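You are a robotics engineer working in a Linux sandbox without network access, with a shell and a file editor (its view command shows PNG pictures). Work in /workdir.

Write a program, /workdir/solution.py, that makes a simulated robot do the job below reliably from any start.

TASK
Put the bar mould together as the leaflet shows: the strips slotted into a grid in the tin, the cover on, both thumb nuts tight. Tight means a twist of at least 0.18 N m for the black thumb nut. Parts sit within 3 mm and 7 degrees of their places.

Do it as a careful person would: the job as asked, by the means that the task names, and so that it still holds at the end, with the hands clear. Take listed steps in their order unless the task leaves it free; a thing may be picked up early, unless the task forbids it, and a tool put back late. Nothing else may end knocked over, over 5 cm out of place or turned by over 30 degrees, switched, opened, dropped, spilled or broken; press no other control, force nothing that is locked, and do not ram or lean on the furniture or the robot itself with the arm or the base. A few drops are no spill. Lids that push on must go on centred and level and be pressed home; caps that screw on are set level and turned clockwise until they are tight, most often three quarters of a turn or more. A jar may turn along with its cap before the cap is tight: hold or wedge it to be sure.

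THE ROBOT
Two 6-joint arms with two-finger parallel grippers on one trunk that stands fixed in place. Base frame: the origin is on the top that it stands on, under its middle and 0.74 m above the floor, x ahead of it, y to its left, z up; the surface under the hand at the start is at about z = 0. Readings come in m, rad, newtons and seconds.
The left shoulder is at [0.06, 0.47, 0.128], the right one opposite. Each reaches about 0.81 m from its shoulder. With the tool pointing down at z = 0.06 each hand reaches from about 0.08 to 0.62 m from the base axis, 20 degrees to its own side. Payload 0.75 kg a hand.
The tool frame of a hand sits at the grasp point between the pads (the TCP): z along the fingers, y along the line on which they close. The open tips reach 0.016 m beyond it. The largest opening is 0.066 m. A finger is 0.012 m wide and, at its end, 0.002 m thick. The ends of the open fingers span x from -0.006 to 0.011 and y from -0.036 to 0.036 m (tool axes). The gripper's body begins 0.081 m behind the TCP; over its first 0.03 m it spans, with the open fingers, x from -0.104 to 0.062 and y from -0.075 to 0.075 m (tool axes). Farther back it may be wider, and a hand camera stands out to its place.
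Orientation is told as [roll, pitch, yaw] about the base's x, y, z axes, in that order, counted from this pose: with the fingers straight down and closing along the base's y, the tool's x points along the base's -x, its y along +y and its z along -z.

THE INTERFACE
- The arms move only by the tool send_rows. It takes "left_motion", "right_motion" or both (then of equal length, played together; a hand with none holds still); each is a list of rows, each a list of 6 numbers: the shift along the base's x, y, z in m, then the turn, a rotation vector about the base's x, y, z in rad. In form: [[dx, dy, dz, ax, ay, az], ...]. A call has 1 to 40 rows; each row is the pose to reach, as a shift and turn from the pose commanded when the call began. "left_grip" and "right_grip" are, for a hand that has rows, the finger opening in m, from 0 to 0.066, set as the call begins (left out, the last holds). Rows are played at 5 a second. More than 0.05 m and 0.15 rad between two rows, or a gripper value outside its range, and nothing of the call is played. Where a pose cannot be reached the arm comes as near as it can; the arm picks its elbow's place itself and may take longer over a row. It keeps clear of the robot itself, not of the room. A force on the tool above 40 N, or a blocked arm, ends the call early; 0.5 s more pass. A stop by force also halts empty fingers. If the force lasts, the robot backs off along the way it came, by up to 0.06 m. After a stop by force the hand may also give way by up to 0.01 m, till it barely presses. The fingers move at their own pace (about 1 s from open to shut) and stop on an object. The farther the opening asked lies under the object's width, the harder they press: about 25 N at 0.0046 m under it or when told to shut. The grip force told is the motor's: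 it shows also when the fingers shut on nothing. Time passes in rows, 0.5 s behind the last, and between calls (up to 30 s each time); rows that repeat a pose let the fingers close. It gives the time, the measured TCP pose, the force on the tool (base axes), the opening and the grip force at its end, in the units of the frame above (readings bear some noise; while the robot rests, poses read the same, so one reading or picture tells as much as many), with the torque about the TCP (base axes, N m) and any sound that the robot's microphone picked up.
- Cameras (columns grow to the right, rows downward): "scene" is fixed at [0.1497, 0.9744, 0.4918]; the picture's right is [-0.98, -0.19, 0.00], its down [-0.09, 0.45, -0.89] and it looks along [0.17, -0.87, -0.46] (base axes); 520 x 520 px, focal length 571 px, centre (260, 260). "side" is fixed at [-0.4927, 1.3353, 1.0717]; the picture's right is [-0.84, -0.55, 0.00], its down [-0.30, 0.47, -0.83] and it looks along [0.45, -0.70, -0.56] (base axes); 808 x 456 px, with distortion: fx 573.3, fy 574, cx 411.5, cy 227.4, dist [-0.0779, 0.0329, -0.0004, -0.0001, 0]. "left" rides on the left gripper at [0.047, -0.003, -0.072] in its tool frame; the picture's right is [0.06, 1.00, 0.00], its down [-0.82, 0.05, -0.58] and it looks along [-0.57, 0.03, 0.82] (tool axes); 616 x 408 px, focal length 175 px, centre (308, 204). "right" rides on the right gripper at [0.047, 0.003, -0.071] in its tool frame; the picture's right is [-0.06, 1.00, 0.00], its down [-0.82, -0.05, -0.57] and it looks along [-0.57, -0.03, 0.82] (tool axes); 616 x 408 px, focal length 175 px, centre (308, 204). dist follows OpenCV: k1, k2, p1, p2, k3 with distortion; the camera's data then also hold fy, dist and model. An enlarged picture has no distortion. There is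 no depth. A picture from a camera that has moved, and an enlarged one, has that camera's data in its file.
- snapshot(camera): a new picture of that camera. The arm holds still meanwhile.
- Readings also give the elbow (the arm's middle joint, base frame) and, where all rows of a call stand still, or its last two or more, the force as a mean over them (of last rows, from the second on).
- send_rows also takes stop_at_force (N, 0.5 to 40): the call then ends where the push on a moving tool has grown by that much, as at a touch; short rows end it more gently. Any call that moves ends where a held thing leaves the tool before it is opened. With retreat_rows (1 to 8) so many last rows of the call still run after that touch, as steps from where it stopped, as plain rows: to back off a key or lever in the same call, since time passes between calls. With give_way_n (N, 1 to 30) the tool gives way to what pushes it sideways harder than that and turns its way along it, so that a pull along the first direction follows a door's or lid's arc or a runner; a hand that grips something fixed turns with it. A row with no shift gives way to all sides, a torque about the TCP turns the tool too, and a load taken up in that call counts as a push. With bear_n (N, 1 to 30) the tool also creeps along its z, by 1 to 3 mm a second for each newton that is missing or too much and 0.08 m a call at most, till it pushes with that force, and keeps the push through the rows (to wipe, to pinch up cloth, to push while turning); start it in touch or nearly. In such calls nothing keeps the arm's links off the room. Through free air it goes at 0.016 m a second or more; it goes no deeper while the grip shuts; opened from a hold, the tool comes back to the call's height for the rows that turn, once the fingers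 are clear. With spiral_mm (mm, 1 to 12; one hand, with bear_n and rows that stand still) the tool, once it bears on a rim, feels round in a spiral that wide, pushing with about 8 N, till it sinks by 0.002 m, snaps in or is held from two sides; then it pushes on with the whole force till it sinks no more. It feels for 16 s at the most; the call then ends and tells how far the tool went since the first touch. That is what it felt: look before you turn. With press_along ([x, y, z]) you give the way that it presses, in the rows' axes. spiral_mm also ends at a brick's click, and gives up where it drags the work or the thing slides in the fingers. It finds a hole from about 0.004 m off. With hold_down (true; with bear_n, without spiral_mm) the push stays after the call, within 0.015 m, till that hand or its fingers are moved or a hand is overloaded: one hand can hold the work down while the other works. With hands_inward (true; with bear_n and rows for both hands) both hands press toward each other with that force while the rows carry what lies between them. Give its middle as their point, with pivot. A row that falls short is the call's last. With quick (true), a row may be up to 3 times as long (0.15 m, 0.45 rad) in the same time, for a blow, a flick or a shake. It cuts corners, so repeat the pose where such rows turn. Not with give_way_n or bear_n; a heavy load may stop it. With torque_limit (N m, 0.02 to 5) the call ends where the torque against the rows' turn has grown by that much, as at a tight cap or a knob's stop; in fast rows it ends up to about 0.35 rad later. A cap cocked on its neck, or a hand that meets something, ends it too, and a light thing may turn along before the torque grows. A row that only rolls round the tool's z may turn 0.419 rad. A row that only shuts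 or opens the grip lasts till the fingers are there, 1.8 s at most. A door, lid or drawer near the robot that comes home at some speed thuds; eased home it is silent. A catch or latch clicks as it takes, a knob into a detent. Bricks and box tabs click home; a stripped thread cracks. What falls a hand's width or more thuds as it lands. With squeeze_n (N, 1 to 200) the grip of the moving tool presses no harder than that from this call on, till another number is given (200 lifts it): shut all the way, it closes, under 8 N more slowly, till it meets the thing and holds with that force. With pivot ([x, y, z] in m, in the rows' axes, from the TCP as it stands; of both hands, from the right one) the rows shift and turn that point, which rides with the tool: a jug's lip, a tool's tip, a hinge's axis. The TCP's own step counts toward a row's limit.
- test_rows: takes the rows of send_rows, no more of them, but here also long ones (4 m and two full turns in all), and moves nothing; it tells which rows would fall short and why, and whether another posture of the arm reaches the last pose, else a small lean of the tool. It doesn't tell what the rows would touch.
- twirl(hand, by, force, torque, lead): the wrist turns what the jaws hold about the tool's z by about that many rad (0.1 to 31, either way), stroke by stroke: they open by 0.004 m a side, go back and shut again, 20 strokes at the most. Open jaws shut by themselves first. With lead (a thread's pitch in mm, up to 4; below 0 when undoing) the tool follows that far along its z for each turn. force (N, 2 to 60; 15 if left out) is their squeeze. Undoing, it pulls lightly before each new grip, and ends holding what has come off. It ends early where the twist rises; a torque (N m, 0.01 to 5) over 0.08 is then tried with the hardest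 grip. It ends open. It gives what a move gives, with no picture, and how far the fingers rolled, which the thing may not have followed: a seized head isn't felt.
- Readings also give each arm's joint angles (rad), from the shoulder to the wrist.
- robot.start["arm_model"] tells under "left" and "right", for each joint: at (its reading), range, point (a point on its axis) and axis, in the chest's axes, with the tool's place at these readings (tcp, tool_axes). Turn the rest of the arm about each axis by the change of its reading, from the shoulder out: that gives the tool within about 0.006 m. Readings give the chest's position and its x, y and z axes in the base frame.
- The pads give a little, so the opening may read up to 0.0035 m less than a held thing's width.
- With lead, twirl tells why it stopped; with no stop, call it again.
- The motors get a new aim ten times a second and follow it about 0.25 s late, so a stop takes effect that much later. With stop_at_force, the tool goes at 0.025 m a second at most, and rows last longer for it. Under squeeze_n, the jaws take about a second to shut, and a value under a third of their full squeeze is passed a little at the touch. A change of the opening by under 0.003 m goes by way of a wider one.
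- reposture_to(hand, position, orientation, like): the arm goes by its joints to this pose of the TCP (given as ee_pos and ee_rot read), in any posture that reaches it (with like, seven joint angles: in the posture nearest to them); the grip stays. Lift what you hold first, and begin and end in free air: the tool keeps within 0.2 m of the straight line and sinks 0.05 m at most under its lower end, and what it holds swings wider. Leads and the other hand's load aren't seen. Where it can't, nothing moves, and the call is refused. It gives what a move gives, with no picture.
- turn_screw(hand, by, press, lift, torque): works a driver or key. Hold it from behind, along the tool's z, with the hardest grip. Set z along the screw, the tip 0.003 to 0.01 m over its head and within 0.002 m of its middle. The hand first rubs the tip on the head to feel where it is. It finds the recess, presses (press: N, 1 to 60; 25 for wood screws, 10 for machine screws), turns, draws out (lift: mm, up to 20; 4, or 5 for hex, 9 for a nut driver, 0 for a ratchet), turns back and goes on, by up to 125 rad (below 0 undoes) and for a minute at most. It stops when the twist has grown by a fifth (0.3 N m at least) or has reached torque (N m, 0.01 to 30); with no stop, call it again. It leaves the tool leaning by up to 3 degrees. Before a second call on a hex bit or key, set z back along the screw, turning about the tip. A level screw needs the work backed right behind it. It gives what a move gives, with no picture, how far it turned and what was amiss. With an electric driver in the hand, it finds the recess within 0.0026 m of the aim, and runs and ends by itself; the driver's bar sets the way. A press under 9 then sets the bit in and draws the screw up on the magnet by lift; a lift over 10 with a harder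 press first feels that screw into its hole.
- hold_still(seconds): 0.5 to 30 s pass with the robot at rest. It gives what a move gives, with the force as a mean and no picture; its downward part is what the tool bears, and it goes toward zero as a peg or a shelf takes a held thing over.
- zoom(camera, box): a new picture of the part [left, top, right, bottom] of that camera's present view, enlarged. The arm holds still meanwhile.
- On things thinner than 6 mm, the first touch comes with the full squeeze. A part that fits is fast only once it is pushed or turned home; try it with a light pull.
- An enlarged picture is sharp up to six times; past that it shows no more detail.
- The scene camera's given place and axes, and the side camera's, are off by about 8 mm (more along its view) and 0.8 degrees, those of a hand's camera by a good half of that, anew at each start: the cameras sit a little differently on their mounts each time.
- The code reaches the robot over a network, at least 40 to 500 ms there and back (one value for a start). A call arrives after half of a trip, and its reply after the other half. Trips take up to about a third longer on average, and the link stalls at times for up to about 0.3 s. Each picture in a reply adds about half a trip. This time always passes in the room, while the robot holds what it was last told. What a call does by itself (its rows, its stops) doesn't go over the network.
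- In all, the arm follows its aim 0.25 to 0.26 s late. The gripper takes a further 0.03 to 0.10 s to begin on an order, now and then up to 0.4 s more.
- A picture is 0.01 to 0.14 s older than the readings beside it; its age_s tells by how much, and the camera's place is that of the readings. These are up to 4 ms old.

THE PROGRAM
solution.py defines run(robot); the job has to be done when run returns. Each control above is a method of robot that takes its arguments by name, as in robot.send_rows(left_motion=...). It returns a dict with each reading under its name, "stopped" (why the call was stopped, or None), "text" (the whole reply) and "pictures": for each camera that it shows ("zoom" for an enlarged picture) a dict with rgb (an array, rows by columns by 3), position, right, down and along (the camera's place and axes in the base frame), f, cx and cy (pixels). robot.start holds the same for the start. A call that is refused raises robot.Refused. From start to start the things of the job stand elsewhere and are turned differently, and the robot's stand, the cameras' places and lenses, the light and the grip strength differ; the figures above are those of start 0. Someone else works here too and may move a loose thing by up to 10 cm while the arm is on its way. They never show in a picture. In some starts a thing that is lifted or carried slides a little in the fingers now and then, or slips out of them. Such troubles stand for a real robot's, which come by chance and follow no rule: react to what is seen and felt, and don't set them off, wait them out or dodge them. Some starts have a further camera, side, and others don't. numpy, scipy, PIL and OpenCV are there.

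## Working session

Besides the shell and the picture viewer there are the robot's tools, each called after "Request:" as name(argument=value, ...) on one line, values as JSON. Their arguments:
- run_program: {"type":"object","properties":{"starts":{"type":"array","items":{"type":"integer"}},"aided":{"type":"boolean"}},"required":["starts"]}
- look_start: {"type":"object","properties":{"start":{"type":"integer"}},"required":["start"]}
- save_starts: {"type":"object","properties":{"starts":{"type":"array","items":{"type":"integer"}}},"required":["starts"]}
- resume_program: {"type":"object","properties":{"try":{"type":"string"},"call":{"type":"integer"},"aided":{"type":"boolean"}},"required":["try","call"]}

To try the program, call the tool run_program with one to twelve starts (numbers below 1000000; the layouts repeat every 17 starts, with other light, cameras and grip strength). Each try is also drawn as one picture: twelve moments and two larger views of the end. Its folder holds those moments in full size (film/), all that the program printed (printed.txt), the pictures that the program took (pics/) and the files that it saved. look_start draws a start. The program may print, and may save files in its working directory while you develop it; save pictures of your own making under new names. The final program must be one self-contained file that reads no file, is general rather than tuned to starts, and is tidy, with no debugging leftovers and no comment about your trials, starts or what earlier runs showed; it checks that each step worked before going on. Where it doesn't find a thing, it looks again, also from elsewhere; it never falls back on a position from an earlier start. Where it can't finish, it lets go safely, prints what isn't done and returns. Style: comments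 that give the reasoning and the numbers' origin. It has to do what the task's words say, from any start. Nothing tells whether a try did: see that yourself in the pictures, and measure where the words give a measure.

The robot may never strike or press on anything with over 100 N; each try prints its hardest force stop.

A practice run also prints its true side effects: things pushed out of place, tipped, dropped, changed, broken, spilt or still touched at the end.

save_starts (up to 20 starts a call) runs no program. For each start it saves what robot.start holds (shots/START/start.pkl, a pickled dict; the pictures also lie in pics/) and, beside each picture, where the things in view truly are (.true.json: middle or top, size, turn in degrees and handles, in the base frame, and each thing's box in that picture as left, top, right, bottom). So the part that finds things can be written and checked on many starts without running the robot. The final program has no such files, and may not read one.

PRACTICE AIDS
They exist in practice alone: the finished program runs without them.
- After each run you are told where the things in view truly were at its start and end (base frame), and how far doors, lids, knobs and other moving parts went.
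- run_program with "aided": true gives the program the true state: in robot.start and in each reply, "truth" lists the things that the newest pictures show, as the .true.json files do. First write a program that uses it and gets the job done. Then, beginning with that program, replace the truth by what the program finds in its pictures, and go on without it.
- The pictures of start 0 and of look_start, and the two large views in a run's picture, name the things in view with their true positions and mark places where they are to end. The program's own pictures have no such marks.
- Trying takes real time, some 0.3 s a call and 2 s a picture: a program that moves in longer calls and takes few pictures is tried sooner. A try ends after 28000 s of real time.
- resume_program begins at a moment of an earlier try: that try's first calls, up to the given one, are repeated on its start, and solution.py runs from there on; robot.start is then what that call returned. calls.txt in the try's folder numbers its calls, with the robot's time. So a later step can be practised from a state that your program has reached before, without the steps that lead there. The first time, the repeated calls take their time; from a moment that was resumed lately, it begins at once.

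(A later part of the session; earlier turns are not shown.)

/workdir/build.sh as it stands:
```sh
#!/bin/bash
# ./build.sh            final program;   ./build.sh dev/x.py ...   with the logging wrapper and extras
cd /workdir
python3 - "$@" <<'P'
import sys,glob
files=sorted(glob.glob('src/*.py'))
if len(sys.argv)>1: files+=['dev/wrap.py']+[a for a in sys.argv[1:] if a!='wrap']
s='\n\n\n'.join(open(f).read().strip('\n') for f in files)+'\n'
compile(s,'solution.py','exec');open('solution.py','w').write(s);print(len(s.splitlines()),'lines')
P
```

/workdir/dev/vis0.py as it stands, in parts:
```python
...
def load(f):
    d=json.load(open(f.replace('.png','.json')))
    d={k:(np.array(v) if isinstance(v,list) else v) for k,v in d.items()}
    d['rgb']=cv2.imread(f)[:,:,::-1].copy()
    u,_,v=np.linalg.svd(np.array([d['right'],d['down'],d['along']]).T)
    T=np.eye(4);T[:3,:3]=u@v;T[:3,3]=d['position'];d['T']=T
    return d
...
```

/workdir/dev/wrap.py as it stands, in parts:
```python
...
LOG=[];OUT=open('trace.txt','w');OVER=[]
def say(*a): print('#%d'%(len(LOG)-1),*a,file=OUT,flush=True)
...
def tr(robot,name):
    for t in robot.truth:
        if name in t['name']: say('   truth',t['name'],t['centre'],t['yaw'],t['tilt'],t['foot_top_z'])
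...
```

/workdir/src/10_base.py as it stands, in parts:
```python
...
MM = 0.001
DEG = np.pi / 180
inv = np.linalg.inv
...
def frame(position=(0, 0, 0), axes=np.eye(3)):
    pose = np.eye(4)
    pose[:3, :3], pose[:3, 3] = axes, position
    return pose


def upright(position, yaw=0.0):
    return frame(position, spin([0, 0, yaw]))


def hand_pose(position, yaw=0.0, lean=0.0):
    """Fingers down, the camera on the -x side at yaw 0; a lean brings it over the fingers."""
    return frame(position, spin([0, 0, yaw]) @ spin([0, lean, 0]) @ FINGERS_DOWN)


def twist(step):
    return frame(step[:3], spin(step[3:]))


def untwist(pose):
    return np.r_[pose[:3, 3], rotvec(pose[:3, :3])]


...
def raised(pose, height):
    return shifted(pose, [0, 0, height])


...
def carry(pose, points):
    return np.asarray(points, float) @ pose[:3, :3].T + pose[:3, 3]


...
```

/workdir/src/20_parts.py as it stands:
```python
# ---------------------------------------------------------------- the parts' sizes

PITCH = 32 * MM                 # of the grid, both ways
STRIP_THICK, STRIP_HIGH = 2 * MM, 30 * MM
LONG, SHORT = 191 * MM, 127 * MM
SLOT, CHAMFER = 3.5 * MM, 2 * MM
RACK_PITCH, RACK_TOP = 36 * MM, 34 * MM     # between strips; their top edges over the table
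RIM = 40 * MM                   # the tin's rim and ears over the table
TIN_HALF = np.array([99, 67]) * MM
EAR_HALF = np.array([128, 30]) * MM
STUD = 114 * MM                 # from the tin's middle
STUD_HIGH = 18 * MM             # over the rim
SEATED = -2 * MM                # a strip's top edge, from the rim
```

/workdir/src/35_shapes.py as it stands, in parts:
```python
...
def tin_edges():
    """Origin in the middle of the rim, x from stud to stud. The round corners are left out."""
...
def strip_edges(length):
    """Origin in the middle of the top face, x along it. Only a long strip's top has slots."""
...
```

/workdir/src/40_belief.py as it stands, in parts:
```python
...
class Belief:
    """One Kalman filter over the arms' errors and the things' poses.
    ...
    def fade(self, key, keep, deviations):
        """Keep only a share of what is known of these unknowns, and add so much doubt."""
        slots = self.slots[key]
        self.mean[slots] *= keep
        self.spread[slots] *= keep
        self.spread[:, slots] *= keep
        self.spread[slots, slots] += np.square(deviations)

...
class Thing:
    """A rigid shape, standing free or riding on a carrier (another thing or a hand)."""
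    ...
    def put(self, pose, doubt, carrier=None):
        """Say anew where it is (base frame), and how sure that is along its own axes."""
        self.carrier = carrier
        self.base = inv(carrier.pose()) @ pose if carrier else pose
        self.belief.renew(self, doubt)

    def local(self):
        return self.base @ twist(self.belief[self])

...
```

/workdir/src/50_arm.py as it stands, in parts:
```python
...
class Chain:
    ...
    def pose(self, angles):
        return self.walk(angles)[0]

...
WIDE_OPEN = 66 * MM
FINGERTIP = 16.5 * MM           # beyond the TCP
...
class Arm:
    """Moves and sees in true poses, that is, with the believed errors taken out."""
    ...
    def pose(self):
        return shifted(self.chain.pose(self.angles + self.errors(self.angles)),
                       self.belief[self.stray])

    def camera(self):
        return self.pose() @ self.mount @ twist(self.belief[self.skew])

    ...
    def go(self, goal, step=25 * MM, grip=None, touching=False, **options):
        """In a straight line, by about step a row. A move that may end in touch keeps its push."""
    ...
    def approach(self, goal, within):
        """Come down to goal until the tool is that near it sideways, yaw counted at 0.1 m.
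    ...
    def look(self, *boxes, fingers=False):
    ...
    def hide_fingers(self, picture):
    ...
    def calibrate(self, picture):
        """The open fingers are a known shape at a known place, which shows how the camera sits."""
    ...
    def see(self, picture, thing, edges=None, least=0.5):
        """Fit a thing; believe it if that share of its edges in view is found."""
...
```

View /workdir/tmp/a.png

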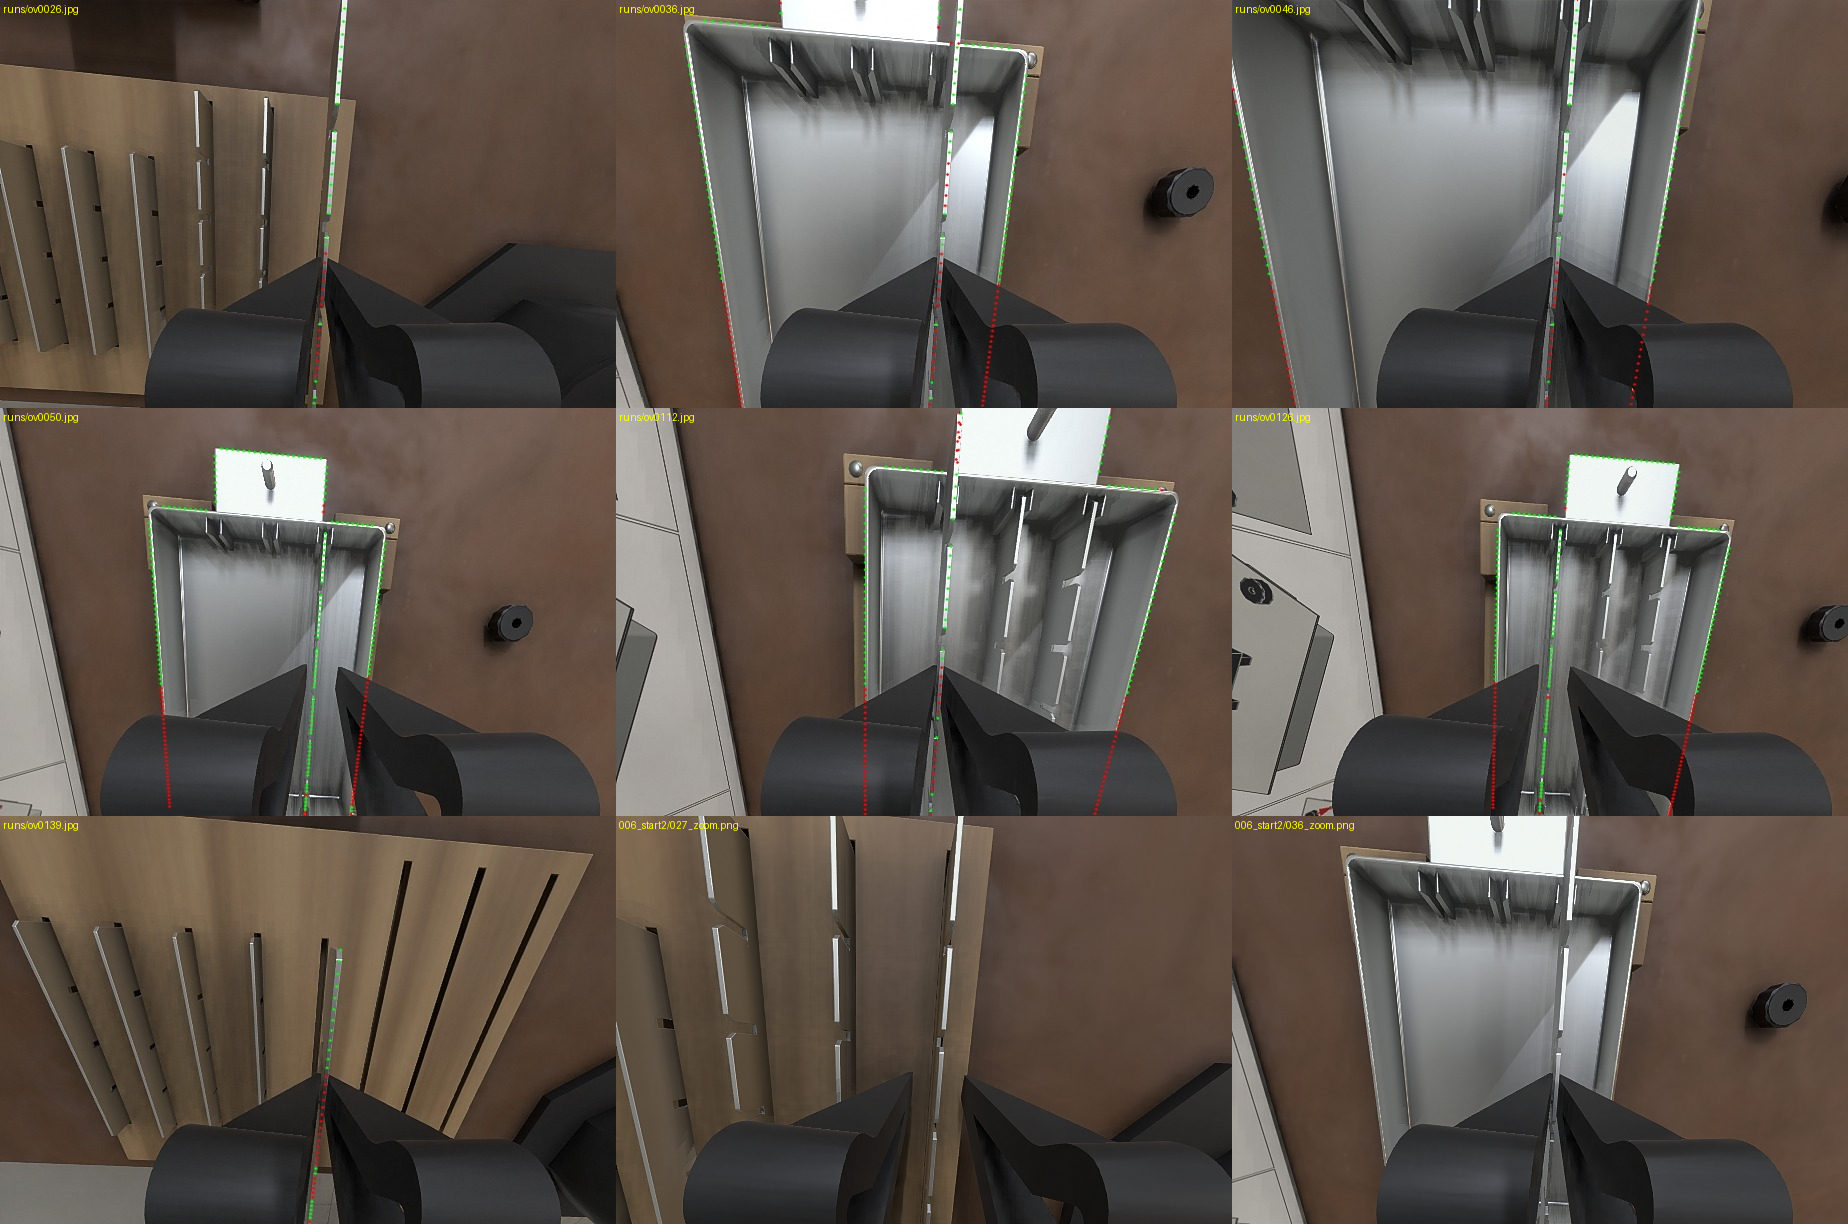

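```bash
cd /workdir; sed -i 's/^RIM = 40/RIM = 41/; s/^SEATED = -2/SEATED = -1/; s/^STUD_HIGH = 18/STUD_HIGH = 17/' src/20_parts.py
cat > src/70_job.py <<'E'
# ---------------------------------------------------------------- the job

def doubt(x, y, z, roll, pitch, yaw):
    """Standard deviations given in mm and degrees."""
    return np.r_[np.array([x, y, z]) * MM, np.array([roll, pitch, yaw]) * DEG]


def pinch(point, yaw=0.0, lean=0.0, across=3.5 * MM):
    """The hand pose that has the fingertips at this point; their middle is 3.5 mm off the axis."""
    return hand_pose(point, yaw, lean) @ frame([-across, 0, -FINGERTIP])


class Job:
    def __init__(self, robot):
        self.robot, self.belief = robot, Belief()
        self.arms = [Arm(robot, side, self.belief) for side in ("left", "right")]
        self.near, self.far = self.arms
        self.tin = Thing(self.belief, "tin", tin_edges())
        self.strips = [Thing(self.belief, f"strip {n + 1}", strip_edges(LONG if n < 3 else SHORT))
                       for n in range(8)]

    # ---- strips

    def put_strip(self, strip, seat, lean):
        arm, tin = self.near, self.tin
        # Midway between two slots, so that the fingers fit into a cell of the grid.
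        grip = pinch([-PITCH / 2, 0, -12 * MM], 0, lean)
        arm.go(raised(strip.pose() @ grip, 80 * MM), grip=20 * MM)
        arm.go(raised(strip.pose() @ grip, 30 * MM))
        arm.see(arm.look(), strip)
        arm.go(raised(strip.pose() @ grip, 16 * MM), step=8 * MM)
        arm.go(strip.pose() @ grip, step=5 * MM)
        arm.see(arm.look(), strip)
        arm.grip(0)
        # The pads draw the strip into their plane; within it the strip stays as it stood.
        off = untwist(grip @ inv(arm.pose()) @ strip.pose()) * [1, 0, 1, 0, 1, 0]
        strip.put(arm.pose() @ inv(grip) @ twist(off), doubt(0.7, 0.4, 0.5, 0.4, 0.4, 0.5), arm)
        arm.go(raised(arm.pose(), 25 * MM), step=8 * MM)
        arm.go(raised(arm.pose(), 45 * MM))
        self.belief.fade(strip, 1, doubt(1, 0.2, 1, 0.1, 1, 0.2))
        arm.see(arm.look(), strip)

        def goal(height):
            return raised(tin.pose() @ seat, height) @ inv(strip.local())

        arm.go(goal(70 * MM))
        arm.go(goal(48 * MM))
        picture = arm.look()
        arm.see(picture, tin)
        self.belief.fade(strip, 1, doubt(1, 0.2, 1, 0.1, 1, 0.2))
        arm.see(picture, strip)
        arm.approach(goal(STRIP_HIGH + 3 * MM), 0.8 * MM)
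        for height in (22 * MM, 10 * MM, -2 * MM):
            arm.go(goal(height), step=3 * MM, touching=True)
        picture = arm.look()
        arm.see(picture, tin)
        self.belief.fade(strip, 1, doubt(1, 0.2, 1, 0.1, 1, 0.2))
        arm.see(picture, strip)
        arm.grip(12 * MM)
        strip.put(tin.pose() @ seat, doubt(1, 1, 2, 1, 1, 0.5), tin)
        arm.go(raised(arm.pose(), 30 * MM), step=8 * MM)
        arm.go(raised(arm.pose(), 50 * MM))
        picture = arm.look()
        arm.see(picture, tin)
        arm.see(picture, strip)

    def put_strips(self):
        for n, strip in enumerate(self.strips):
            if n < 3:
                self.put_strip(strip, upright([0, (1 - n) * PITCH, SEATED]), 20 * DEG)
            else:
                self.put_strip(strip, upright([(n - 5) * PITCH, 0, SEATED], -np.pi / 2), 0)
E
cat >> dev/wrap.py <<'E'
class _P(pickle.Pickler):
    def persistent_id(s,o):
        if isinstance(o,Rec): return 'robot'
        if isinstance(o,type) and globals().get(o.__name__) is o and o.__name__ in('Job','Arm','Belief','Thing','Chain','Strip','Cover','Nut','Part'): return o.__name__
def checkpoint(job,name):
    _P(open('ck_%s.pkl'%name,'wb')).dump((job,len(LOG)-1));say('CHECKPOINT',name,'clock',job.near.reply['clock'],job.far.reply['clock'])
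def restore(robot,path):
    class U(pickle.Unpickler):
        def persistent_load(s,i): return robot if i=='robot' else globals()[i]
    return U(open(path,'rb')).load()[0]
E
cat > dev/aid.py <<'E'
def aided_setup(robot):
    job=Job(robot);A,R,B,tin=job.near,job.far,job.belief,job.tin
    st=sorted([t for t in robot.start['truth'] if 'slotted' in t['name']],key=lambda t:t['centre'][0])
    x0=min(t['centre'][0] for t in st if 'long' in t['name']);y0=st[0]['centre'][1]
    C=np.array([x0+.126,y0-.265,0])
    if R.pose()[1,3]>-.3: R.go(hand_pose([.33,-.3,.25]))
    tin.put(upright(C+[0,0,RIM],np.pi/2),[.003,.003,.0005,.001,.001,.01])
    A.go(hand_pose(C+[0,0,.2]),grip=WIDE_OPEN)
    p=A.look(fingers=True);say('cal',A.calibrate(p),B[A.skew]*1000);A.hide_fingers(p);A.see(p,tin)
    for yaw,lean,off in((0,0,(-.01,0,.13)),(90,20,(0,0,.14)),(-60,15,(0,0,.16))):
        A.go(hand_pose(C+off,yaw*DEG,lean*DEG));A.see(A.look(),tin)
    for i,s in enumerate(job.strips): s.put(upright([x0+i*RACK_PITCH,y0,RACK_TOP],np.pi/2),[.003,.003,.0005,.02,.003,.01])
    A.go(hand_pose([C[0]-.03,y0,.2]));p=A.look()
    for s in job.strips: A.see(p,s)
    return job
def closeup(A,point,size,log=None):
    c=carry(inv(A.camera()),point);u=c[:2]/c[2]*175.4+[308,204];w=np.clip(size/c[2]*175.4,103,400)
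    box=np.round(np.r_[u-[w/2,w/3.02],u+[w/2,w/3.02]]);box[[0,2]]-=min(box[0],0)+max(box[2]-616,0);box[[1,3]]-=min(box[1],0)+max(box[3]-408,0)
    p=A.look([int(b) for b in box],fingers=True)
    if log is not None: log.append((len(LOG)-1,p.rgb.astype(np.uint8),p.f,p.centre,A.camera(),point))
    return p
E
cat > dev/e7.py <<'E'
def experiment(robot):
    job=aided_setup(robot);A,R,tin=job.near,job.far,job.tin;shots=[]
    job.put_strips();tr(robot,'slotted');checkpoint(job,'strips')
    for sg in(1,-1):
        P=carry(tin.pose(),[sg*STUD,0,0])
        for yaw,lean,off in((0,0,(.02,0,.08)),(0,-20,(.0,0,.07)),(sg*60,0,(0,0,.09))):
            A.go(hand_pose(P+off,yaw*DEG,lean*DEG));A.see(A.look(),tin);closeup(A,P+[0,0,.008],.05,shots);shots[-1]+=(tin.pose(),)
    A.go(hand_pose([.3,.3,.25]))
    T=robot.start['truth']
    cv=[t for t in T if 'cover' in t['name']][0];c=np.array(cv['centre']);yaw=(cv['yaw']+90)%180-90
    R.go(hand_pose([c[0],c[1],.22],(yaw+90)*DEG));R.calibrate(R.look(fingers=True));R.look();tr(robot,'cover')
    pickle.dump(shots,open('shots.pkl','wb'))
    for k in range(4):
        cv=([t for t in robot.truth if 'cover' in t['name']]+[cv])[0];c=np.array(cv['centre']);yaw=(cv['yaw']+90)%180-90
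        R.go(hand_pose([c[0],c[1],[.15,.09,.08,.08][k]],(yaw+[90,90,90,0][k])*DEG,[0,0,-25,0][k]*DEG));R.look();closeup(R,c,.1,shots);tr(robot,'cover')
    pickle.dump(shots,open('shots.pkl','wb'))
E
./build.sh dev/aid.py dev/e7.py
```

```text
869 lines
```

Request:
run_program(starts=[2,10,1], aided=true)

```text
start 2: the program ran to its end; ended at 440 s after 282 calls; force stops 0; side effects: none; picture: runs/011_start2/film.png
truly, at the start (base frame, m): long slotted strip middle [0.241, 0.4, 0.019], turned -90.0 degrees; long slotted strip middle [0.277, 0.4, 0.019], turned -90.0 degrees; long slotted strip middle [0.313, 0.4, 0.019], turned -90.0 degrees; short slotted strip middle [0.349, 0.4, 0.019], turned -90.0 degrees; short slotted strip middle [0.385, 0.4, 0.019], turned -90.0 degrees; short slotted strip middle [0.421, 0.4, 0.019], turned -90.0 degrees; short slotted strip middle [0.457, 0.4, 0.019], turned -90.0 degrees; short slotted strip middle [0.493, 0.4, 0.019], turned -90.0 degrees; bar mould cover middle [0.308, -0.135, 0.016], turned -1.0 degrees; black thumb nut middle [0.251, 0.202, 0.008], turned -87.0 degrees; black thumb nut middle [0.191, 0.079, 0.008], turned 57.0 degrees; thin guide pillar middle [0.437, -0.37, 0.054], turned -90.0 degrees; dark punch middle [0.367, -0.37, 0.032], turned -90.0 degrees; thick guide pillar middle [0.437, -0.31, 0.054], turned -90.0 degrees; brass stop pin middle [0.302, -0.37, 0.019], turned -90.0 degrees; dark punch middle [0.367, -0.31, 0.032], turned -90.0 degrees
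truly, at the end (base frame, m): long slotted strip middle [0.334, 0.135, 0.025], turned -90.0 degrees; long slotted strip middle [0.366, 0.135, 0.025], turned -90.0 degrees; long slotted strip middle [0.398, 0.135, 0.025], turned -90.0 degrees; short slotted strip middle [0.366, 0.07, 0.025], turned -180.0 degrees; short slotted strip middle [0.367, 0.102, 0.025], turned -180.0 degrees; short slotted strip middle [0.367, 0.134, 0.025], turned -180.0 degrees; short slotted strip middle [0.367, 0.166, 0.025], turned -180.0 degrees; short slotted strip middle [0.366, 0.199, 0.025], turned -180.0 degrees; bar mould cover middle [0.243, -0.129, 0.016], turned 0.0 degrees; black thumb nut middle [0.251, 0.202, 0.008], turned -87.0 degrees; black thumb nut middle [0.191, 0.079, 0.008], turned 57.0 degrees; brass stop pin middle [0.302, -0.31, 0.019], turned -90.0 degrees; dark punch middle [0.367, -0.31, 0.032], turned -90.0 degrees; brass stop pin middle [0.302, -0.37, 0.019], turned -90.0 degrees; thick guide pillar middle [0.437, -0.31, 0.054], turned -90.0 degrees; dark punch middle [0.367, -0.37, 0.032], turned -90.0 degrees
calls 283 real 429

start 10: the program ran to its end; ended at 348 s after 248 calls; force stops 0; side effects: none; picture: runs/011_start10/film.png
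truly, at the start (base frame, m): long slotted strip middle [0.191, 0.5, 0.019], turned -90.0 degrees; long slotted strip middle [0.227, 0.5, 0.019], turned -90.0 degrees; long slotted strip middle [0.263, 0.5, 0.019], turned -90.0 degrees; short slotted strip middle [0.299, 0.5, 0.019], turned -90.0 degrees; short slotted strip middle [0.335, 0.5, 0.019], turned -90.0 degrees; short slotted strip middle [0.371, 0.5, 0.019], turned -90.0 degrees; short slotted strip middle [0.407, 0.5, 0.019], turned -90.0 degrees; short slotted strip middle [0.443, 0.5, 0.019], turned -90.0 degrees; bar mould cover middle [0.279, -0.049, 0.016], turned -164.0 degrees; black thumb nut middle [0.191, 0.214, 0.008], turned -52.0 degrees; black thumb nut middle [0.435, 0.169, 0.008], turned -164.0 degrees; silver stripper bar middle [0.402, -0.495, 0.016], turned -90.0 degrees; blue punch plate middle [0.462, -0.495, 0.017], turned -90.0 degrees; leaflet middle [0.596, -0.495, 0.133], turned -90.0 degrees; thin guide pillar middle [0.387, -0.27, 0.054], turned -90.0 degrees; dark punch middle [0.317, -0.27, 0.032], turned -90.0 degrees
truly, at the end (base frame, m): long slotted strip middle [0.191, 0.5, 0.019], turned -90.0 degrees; long slotted strip middle [0.317, 0.234, 0.025], turned -90.0 degrees; long slotted strip middle [0.349, 0.234, 0.025], turned -90.0 degrees; short slotted strip middle [0.318, 0.17, 0.025], turned 180.0 degrees; short slotted strip middle [0.317, 0.203, 0.025], turned 180.0 degrees; short slotted strip middle [0.317, 0.234, 0.025], turned 180.0 degrees; short slotted strip middle [0.317, 0.267, 0.025], turned 180.0 degrees; short slotted strip middle [0.318, 0.298, 0.025], turned -180.0 degrees; bar mould cover middle [0.279, -0.049, 0.016], turned -164.0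 degrees; black thumb nut middle [0.191, 0.214, 0.008], turned -52.0 degrees; black thumb nut middle [0.435, 0.169, 0.008], turned -164.0 degrees; dark punch middle [0.317, -0.21, 0.032], turned -90.0 degrees; brass stop pin middle [0.252, -0.21, 0.019], turned -90.0 degrees; thick guide pillar middle [0.387, -0.21, 0.054], turned -90.0 degrees; dark punch middle [0.317, -0.27, 0.032], turned -90.0 degrees; brass stop pin middle [0.252, -0.27, 0.019], turned -90.0 degrees
calls 249 real 333

start 1: the program ran to its end; ended at 409 s after 251 calls; force stops 0; side effects: none; picture: runs/011_start1/film.png
truly, at the start (base frame, m): long slotted strip middle [0.241, 0.45, 0.019], turned -90.0 degrees; long slotted strip middle [0.277, 0.45, 0.019], turned -90.0 degrees; long slotted strip middle [0.313, 0.45, 0.019], turned -90.0 degrees; short slotted strip middle [0.349, 0.45, 0.019], turned -90.0 degrees; short slotted strip middle [0.385, 0.45, 0.019], turned -90.0 degrees; short slotted strip middle [0.421, 0.45, 0.019], turned -90.0 degrees; short slotted strip middle [0.457, 0.45, 0.019], turned -90.0 degrees; short slotted strip middle [0.493, 0.45, 0.019], turned -90.0 degrees; bar mould cover middle [0.37, -0.118, 0.016], turned 173.0 degrees; black thumb nut middle [0.161, 0.216, 0.008], turned -145.0 degrees; black thumb nut middle [0.496, 0.137, 0.008], turned 48.0 degrees; bar mould tin middle [0.367, 0.185, 0.032], turned -90.0 degrees; dark punch middle [0.367, -0.26, 0.032], turned -90.0 degrees; brass stop pin middle [0.302, -0.26, 0.019], turned -90.0 degrees; thick guide pillar middle [0.437, -0.26, 0.054], turned -90.0 degrees; dark punch middle [0.367, -0.32, 0.032], turned -90.0 degrees
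truly, at the end (base frame, m): long slotted strip middle [0.336, 0.184, 0.025], turned -90.0 degrees; long slotted strip middle [0.368, 0.184, 0.025], turned -90.0 degrees; long slotted strip middle [0.4, 0.184, 0.025], turned -90.0 degrees; short slotted strip middle [0.368, 0.12, 0.025], turned 180.0 degrees; short slotted strip middle [0.367, 0.152, 0.025], turned 180.0 degrees; short slotted strip middle [0.368, 0.184, 0.025], turned 180.0 degrees; short slotted strip middle [0.368, 0.215, 0.025], turned 180.0 degrees; short slotted strip middle [0.368, 0.248, 0.025], turned 180.0 degrees; bar mould cover middle [0.37, -0.118, 0.016], turned 173.0 degrees; black thumb nut middle [0.161, 0.216, 0.008], turned -145.0 degrees; black thumb nut middle [0.496, 0.137, 0.008], turned 48.0 degrees; dark punch middle [0.367, -0.26, 0.032], turned -90.0 degrees; thick guide pillar middle [0.437, -0.26, 0.054], turned -90.0 degrees; brass stop pin middle [0.302, -0.26, 0.019], turned -90.0 degrees; dark punch middle [0.367, -0.32, 0.032], turned -90.0 degrees; thin guide pillar middle [0.437, -0.32, 0.054], turned -90.0 degrees
calls 252 real 390
```

```bash
cd /workdir; ls; wc -l src/*.py dev/*.py
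```

```text
build.sh
dev
mont.py
pics
runs
shots
solution.py
src
start0
tmp
   84 src/10_base.py
   13 src/20_parts.py
  215 src/30_edges.py
   49 src/35_shapes.py
   83 src/40_belief.py
  238 src/50_arm.py
   72 src/70_job.py
   21 dev/aid.py
   49 dev/e4.py
    8 dev/e5.py
   23 dev/e6.py
   16 dev/e7.py
   27 dev/ex1.py
   27 dev/ex2.py
   23 dev/ex3.py
   48 dev/ex_base.py
   28 dev/kin0.py
   44 dev/lib.py
  125 dev/vis0.py
   64 dev/wrap.py
 1257 total
```

```bash
cd /workdir; cat src/10_base.py src/20_parts.py src/30_edges.py
```

```text
"""Put the bar mould together: 3 long strips, 5 short strips, the cover, 2 thumb nuts."""
import cv2
import numpy as np
from scipy import ndimage
from scipy.spatial.transform import Rotation

MM = 0.001
DEG = np.pi / 180
inv = np.linalg.inv
norm = np.linalg.norm


class Trouble(Exception):
    """A step did not work; the text says which."""


# ---------------------------------------------------------------- poses (4 x 4 matrices)

FINGERS_DOWN = np.diag([-1.0, 1.0, -1.0])


def spin(vector):
    return cv2.Rodrigues(np.asarray(vector, float))[0]


def rotvec(matrix):
    return Rotation.from_matrix(matrix).as_rotvec()


def nearest_rotation(matrix):
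    left, _, right = np.linalg.svd(matrix)
    return left @ right


def frame(position=(0, 0, 0), axes=np.eye(3)):
    pose = np.eye(4)
    pose[:3, :3], pose[:3, 3] = axes, position
    return pose


def upright(position, yaw=0.0):
    return frame(position, spin([0, 0, yaw]))


def hand_pose(position, yaw=0.0, lean=0.0):
    """Fingers down, the camera on the -x side at yaw 0; a lean brings it over the fingers."""
    return frame(position, spin([0, 0, yaw]) @ spin([0, lean, 0]) @ FINGERS_DOWN)


def twist(step):
    return frame(step[:3], spin(step[3:]))


def untwist(pose):
    return np.r_[pose[:3, 3], rotvec(pose[:3, :3])]


def shifted(pose, step):
    """The pose moved along, and turned on the spot about, the base's axes."""
    turn = spin(step[3:]) if len(step) == 6 else np.eye(3)
    return frame(pose[:3, 3] + step[:3], turn @ pose[:3, :3])


def raised(pose, height):
    return shifted(pose, [0, 0, height])


def gap(start, end):
    """The step for which shifted(start, step) is end."""
    return np.r_[end[:3, 3] - start[:3, 3], rotvec(end[:3, :3] @ start[:3, :3].T)]


def carry(pose, points):
    return np.asarray(points, float) @ pose[:3, :3].T + pose[:3, 3]


def heading(pose):
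    return np.arctan2(pose[1, 0], pose[0, 0])


def wrapped(angle):
    return (angle + np.pi) % (2 * np.pi) - np.pi


# ---------------------------------------------------------------- the parts' sizes

PITCH = 32 * MM                 # of the grid, both ways
STRIP_THICK, STRIP_HIGH = 2 * MM, 30 * MM
LONG, SHORT = 191 * MM, 127 * MM
SLOT, CHAMFER = 3.5 * MM, 2 * MM
RACK_PITCH, RACK_TOP = 36 * MM, 34 * MM     # between strips; their top edges over the table
RIM = 41 * MM                   # the tin's rim and ears over the table
TIN_HALF = np.array([99, 67]) * MM
EAR_HALF = np.array([128, 30]) * MM
STUD = 114 * MM                 # from the tin's middle
STUD_HIGH = 17 * MM             # over the rim
SEATED = -1 * MM                # a strip's top edge, from the rim
# ---------------------------------------------------------------- fitting edges in a picture

# How an edge looks, going outward across it.
METAL = 0    # grey metal, then brown table or wood
DARK = 1     # black plastic, then anything lighter
BAR = 2      # the middle of a strip's top face: a light bar between darker sides
CREASE = 3   # any change of shade, as where a strip's top face meets a chamfer

FIT_FLOOR = np.r_[[0.1 * MM] * 3, [0.05 * DEG] * 3]


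def line(start, end, outward, kind, spacing=3 * MM):
    """Points on a straight edge, as rows of position, tangent, outward direction and kind."""
    start, end = np.asarray(start, float), np.asarray(end, float)
    length = norm(end - start)
    count = max(round(length / spacing), 1)
    return np.array([[*(start + (end - start) * (i + 0.5) / count), *((end - start) / length),
                      *outward, kind] for i in range(count)])


def circle(centre, radius, kind, count, outward=1):
    angles = np.arange(count) * 2 * np.pi / count
    return np.array([[*(centre + radius * np.array([c, s, 0])), -s, c, 0,
                      outward * c, outward * s, 0, kind]
                     for c, s in zip(np.cos(angles), np.sin(angles))])


def placed(pose, edges):
    axes = pose[:3, :3].T
    return np.c_[carry(pose, edges[:, :3]), edges[:, 3:6] @ axes, edges[:, 6:9] @ axes, edges[:, 9]]


class Picture:
    """One or more enlargements from one camera pose, joined at the scale of the first."""

    def __init__(self, tiles):
        self.f = tiles[0]["f"]
        spans = []
        for tile in tiles:
            scale = self.f / tile["f"]
            low = -np.array([tile["cx"], tile["cy"]]) * scale
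            spans.append((low, low + np.array(tile["rgb"].shape[1::-1]) * scale, scale))
        origin = np.min([low for low, _, _ in spans], axis=0)
        self.size = np.round(np.max([high for _, high, _ in spans], axis=0) - origin).astype(int)
        self.centre = -origin - 0.5     # cx and cy count from the first pixel's corner
        self.rgb = np.zeros((self.size[1], self.size[0], 3), np.float32)
        for tile, (low, high, scale) in zip(tiles, spans):
            x, y = low - origin + (scale - 1) / 2
            warped = cv2.warpAffine(tile["rgb"], np.array([[scale, 0, x], [0, scale, y]]),
                                    tuple(map(int, self.size)), borderMode=cv2.BORDER_REPLICATE)
            (left, top), (right, bottom) = np.round([low - origin, high - origin]).astype(int)
            self.rgb[top:bottom, left:right] = warped[top:bottom, left:right]
        self.hidden = np.zeros(self.rgb.shape[:2], np.uint8)

    def hide(self, outline):
        outline = np.clip(outline, -3e4, 3e4).round().astype(np.int32)
        cv2.fillPoly(self.hidden, [outline], 1)
        cv2.polylines(self.hidden, [outline], True, 1, round(self.f / 50))

    def project(self, points):
        """Pixels of points in the camera's frame; those behind it land far outside."""
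        depth = points[..., 2:]
        return np.where(depth > 5 * MM, points[..., :2] / np.maximum(depth, MM) * self.f, 1e4) \
            + self.centre

    def inside(self, pixels, margin=3):
        framed = np.clip(pixels, margin, self.size - 1 - margin)
        column, row = np.moveaxis(framed.round().astype(int), -1, 0)
        return np.all(framed == pixels, axis=-1) & (self.hidden[row, column] == 0)

    def colours(self, pixels):
        pixels = pixels.astype(np.float32)
        return cv2.remap(self.rgb, pixels[..., 0], pixels[..., 1], cv2.INTER_LINEAR,
                         borderMode=cv2.BORDER_REPLICATE)


def redness(rgb):
    """Near 0 on metal, 0.25 to 0.7 on the table and on wood; the 12 damps the grain."""
    return np.log((rgb[..., 0] + 12) / (rgb[..., 2] + 12))


class Sighting:
    """A model's edges as a pose puts them into a picture, and the evidence across each."""

    STEP = 0.5   # pixels between samples across an edge

    def __init__(self, picture, edges, pose):
        seen = placed(pose, edges)
        pixels = picture.project(seen[:, :3])
        self.index = np.flatnonzero(picture.inside(pixels))
        self.picture, self.pixels = picture, pixels[self.index]
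        edges, seen = edges[self.index], seen[self.index]
        self.kind = edges[:, 9]
        points = seen[:, :3]
        along = picture.project(points + 0.1 * MM * seen[:, 3:6]) - self.pixels
        self.along = along / (norm(along, axis=1)[:, None] + 1e-12)
        across = self.along[:, ::-1] * [-1, 1]
        outward = ((picture.project(points + 0.1 * MM * seen[:, 6:9]) - self.pixels) * across).sum(1)
        self.across = across * np.where(outward < 0, -1, 1)[:, None]
        self.half_bar = np.maximum(np.abs(outward) / (0.1 * MM) * STRIP_THICK / 2, 1.2)
        # Pixels across the edge for each metre and radian of a twist of the model.
        push = np.c_[self.across, -(self.across * points[:, :2]).sum(1) / points[:, 2]]
        push = push * picture.f / points[:, 2:] @ pose[:3, :3]
        self.jacobian = np.c_[push, np.cross(edges[:, :3], push)]

    def scan(self, reach):
        """Rate each place within reach pixels from 0 to 1, and find the peaks' exact places."""
        half = int((reach + self.half_bar.max() + 4) / self.STEP)
        self.offsets = np.arange(-half, half + 1) * self.STEP
        grid = self.pixels[:, None] + self.across[:, None] * self.offsets[:, None]
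        # Average along the edge, but stay on the strip's narrow top face at a crease.
        width = np.where(self.kind == CREASE, 0.35, 1.0)[:, None] * self.along
        rgb = np.mean([self.picture.colours(grid + k * width[:, None]) for k in range(-2, 3)], 0)
        light = rgb.mean(2)
        rows, columns = np.indices(light.shape)

        def slope(values):   # a step of 1, blurred by one pixel, gives 1
            return ndimage.gaussian_filter1d(values, 2, axis=1, order=1, mode="nearest") * 5

        def beside(values, pixels):
            return ndimage.map_coordinates(values, [rows, columns + pixels / self.STEP],
                                           order=1, mode="nearest")

        # Ratios tell edges apart in any light; differences place them without a bias.
        within, half_bar = beside(light, -2.0), self.half_bar[:, None]
        blue = slope(rgb[..., 2])
        ratio = slope(np.log(rgb[..., 2] + 20))
        red = rgb[..., 0]
        rating = {METAL: slope(redness(rgb)) / 0.25 * (within > 55),
                  DARK: slope(np.log(red + 20)) / 0.3 * (within < 95),
                  BAR: np.minimum(beside(ratio, -half_bar), -beside(ratio, half_bar)) / 0.25,
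                  CREASE: np.abs(ratio) / 0.15}
        sharp = {METAL: slope(red) - 1.3 * blue, DARK: slope(red),
                 BAR: beside(blue, -half_bar) - beside(blue, half_bar), CREASE: np.abs(blue)}
        which = [(self.kind == kind)[:, None] for kind in rating]
        rating, sharp = np.select(which, list(rating.values())), np.select(which, list(sharp.values()))
        self.rating = np.tanh(np.maximum(rating, 0)) * self.picture.inside(grid, 2)
        before, after = np.roll(sharp, 1, 1), np.roll(sharp, -1, 1)
        peak = (sharp > before) & (sharp >= after) & (sharp > 0)
        self.peaks = peak * ndimage.maximum_filter1d(self.rating, 5, axis=1)
        self.places = self.offsets + self.STEP / 2 * (before - after) \
            / np.minimum(before - 2 * sharp + after, -1e-6)

    def scores(self, twists, blur):
        """Total rating that each of these twists would reach, forgiving blur pixels."""
        size = 2 * int(blur / self.STEP) + 1
        rating = ndimage.uniform_filter1d(ndimage.maximum_filter1d(self.rating, size, axis=1),
                                          size, axis=1)
        columns = np.round((twists @ self.jacobian.T - self.offsets[0]) / self.STEP).astype(int)
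        columns = np.clip(columns, 0, len(self.offsets) - 1)
        weight = np.where(self.kind == CREASE, 3.0, 1.0)
        return rating[np.arange(len(rating)), columns] @ weight

    def nearest(self, window):
        """For each point the offset of the best peak near it, and whether there is one."""
        merit = self.peaks * np.exp(-0.5 * (self.offsets / window) ** 2)
        best, rows = merit.argmax(1), np.arange(len(merit))
        return self.places[rows, best], merit[rows, best] > 0.3


class Fit:
    """The pose of a model that best explains a picture, given how far off it may be."""

    def __init__(self, picture, edges, pose, spread):
        self.twist = np.zeros(6)
        self.information, self.pull = np.zeros((6, 6)), np.zeros(6)
        self.good, self.shown = np.zeros(len(edges), bool), np.zeros(len(edges), bool)
        prior = inv(spread)
        if self.search(picture, edges, pose, spread, prior):
            self.refine(picture, edges, pose, prior)
        self.pose = pose @ twist(self.twist)

    def search(self, picture, edges, pose, spread, prior):
        """Try a shrinking cloud of poses, so that the nearest wrong edge does not catch the fit."""
        random = np.random.default_rng(0)
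        cloud = spread * 1.5 ** 2
        for _ in range(12):
            sighting = Sighting(picture, edges, pose @ twist(self.twist))
            if not len(sighting.index):
                return False
            jacobian = sighting.jacobian
            wander = np.sqrt(((jacobian @ cloud) * jacobian).sum(1))
            if np.percentile(wander, 95) < 0.7:
                break
            sighting.scan(min(3 * wander.max(), 90))
            steps = random.standard_normal((1500, 6)) @ np.linalg.cholesky(cloud).T
            tried = self.twist + steps
            merit = sighting.scores(steps, max(0.2 * np.median(wander), 0.5)) \
                - 0.25 * ((tried @ prior) * tried).sum(1)
            best = tried[np.argsort(-merit)[:40]]
            self.twist = best.mean(0)
            cloud = np.cov(best.T) + 0.05 * cloud
        return True

    def refine(self, picture, edges, pose, prior):
        for window in (2.5, 2.0, 1.5, 1.5):
            sighting = Sighting(picture, edges, pose @ twist(self.twist))
            if not len(sighting.index):
                return
            sighting.scan(3 * window)
            offsets, found = sighting.nearest(window)
            jacobian, step = sighting.jacobian, np.zeros(6)
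            # Neighbours on an edge share their errors, so each counts as good to 0.8 pixels only.
            trust = found / np.where(sighting.kind == CREASE, 0.5, 0.8) ** 2
            for _ in range(4):
                misfit = offsets - jacobian @ step
                weighted = jacobian.T * trust / (1 + (misfit / (0.4 * window)) ** 2)
                information = weighted @ jacobian
                step = np.linalg.solve(information + prior, weighted @ offsets - prior @ self.twist)
            self.twist = self.twist + step
        self.information, self.pull = information, prior @ self.twist
        self.shown[sighting.index] = True
        self.good[sighting.index] = found & (np.abs(misfit) < 1.0)
```

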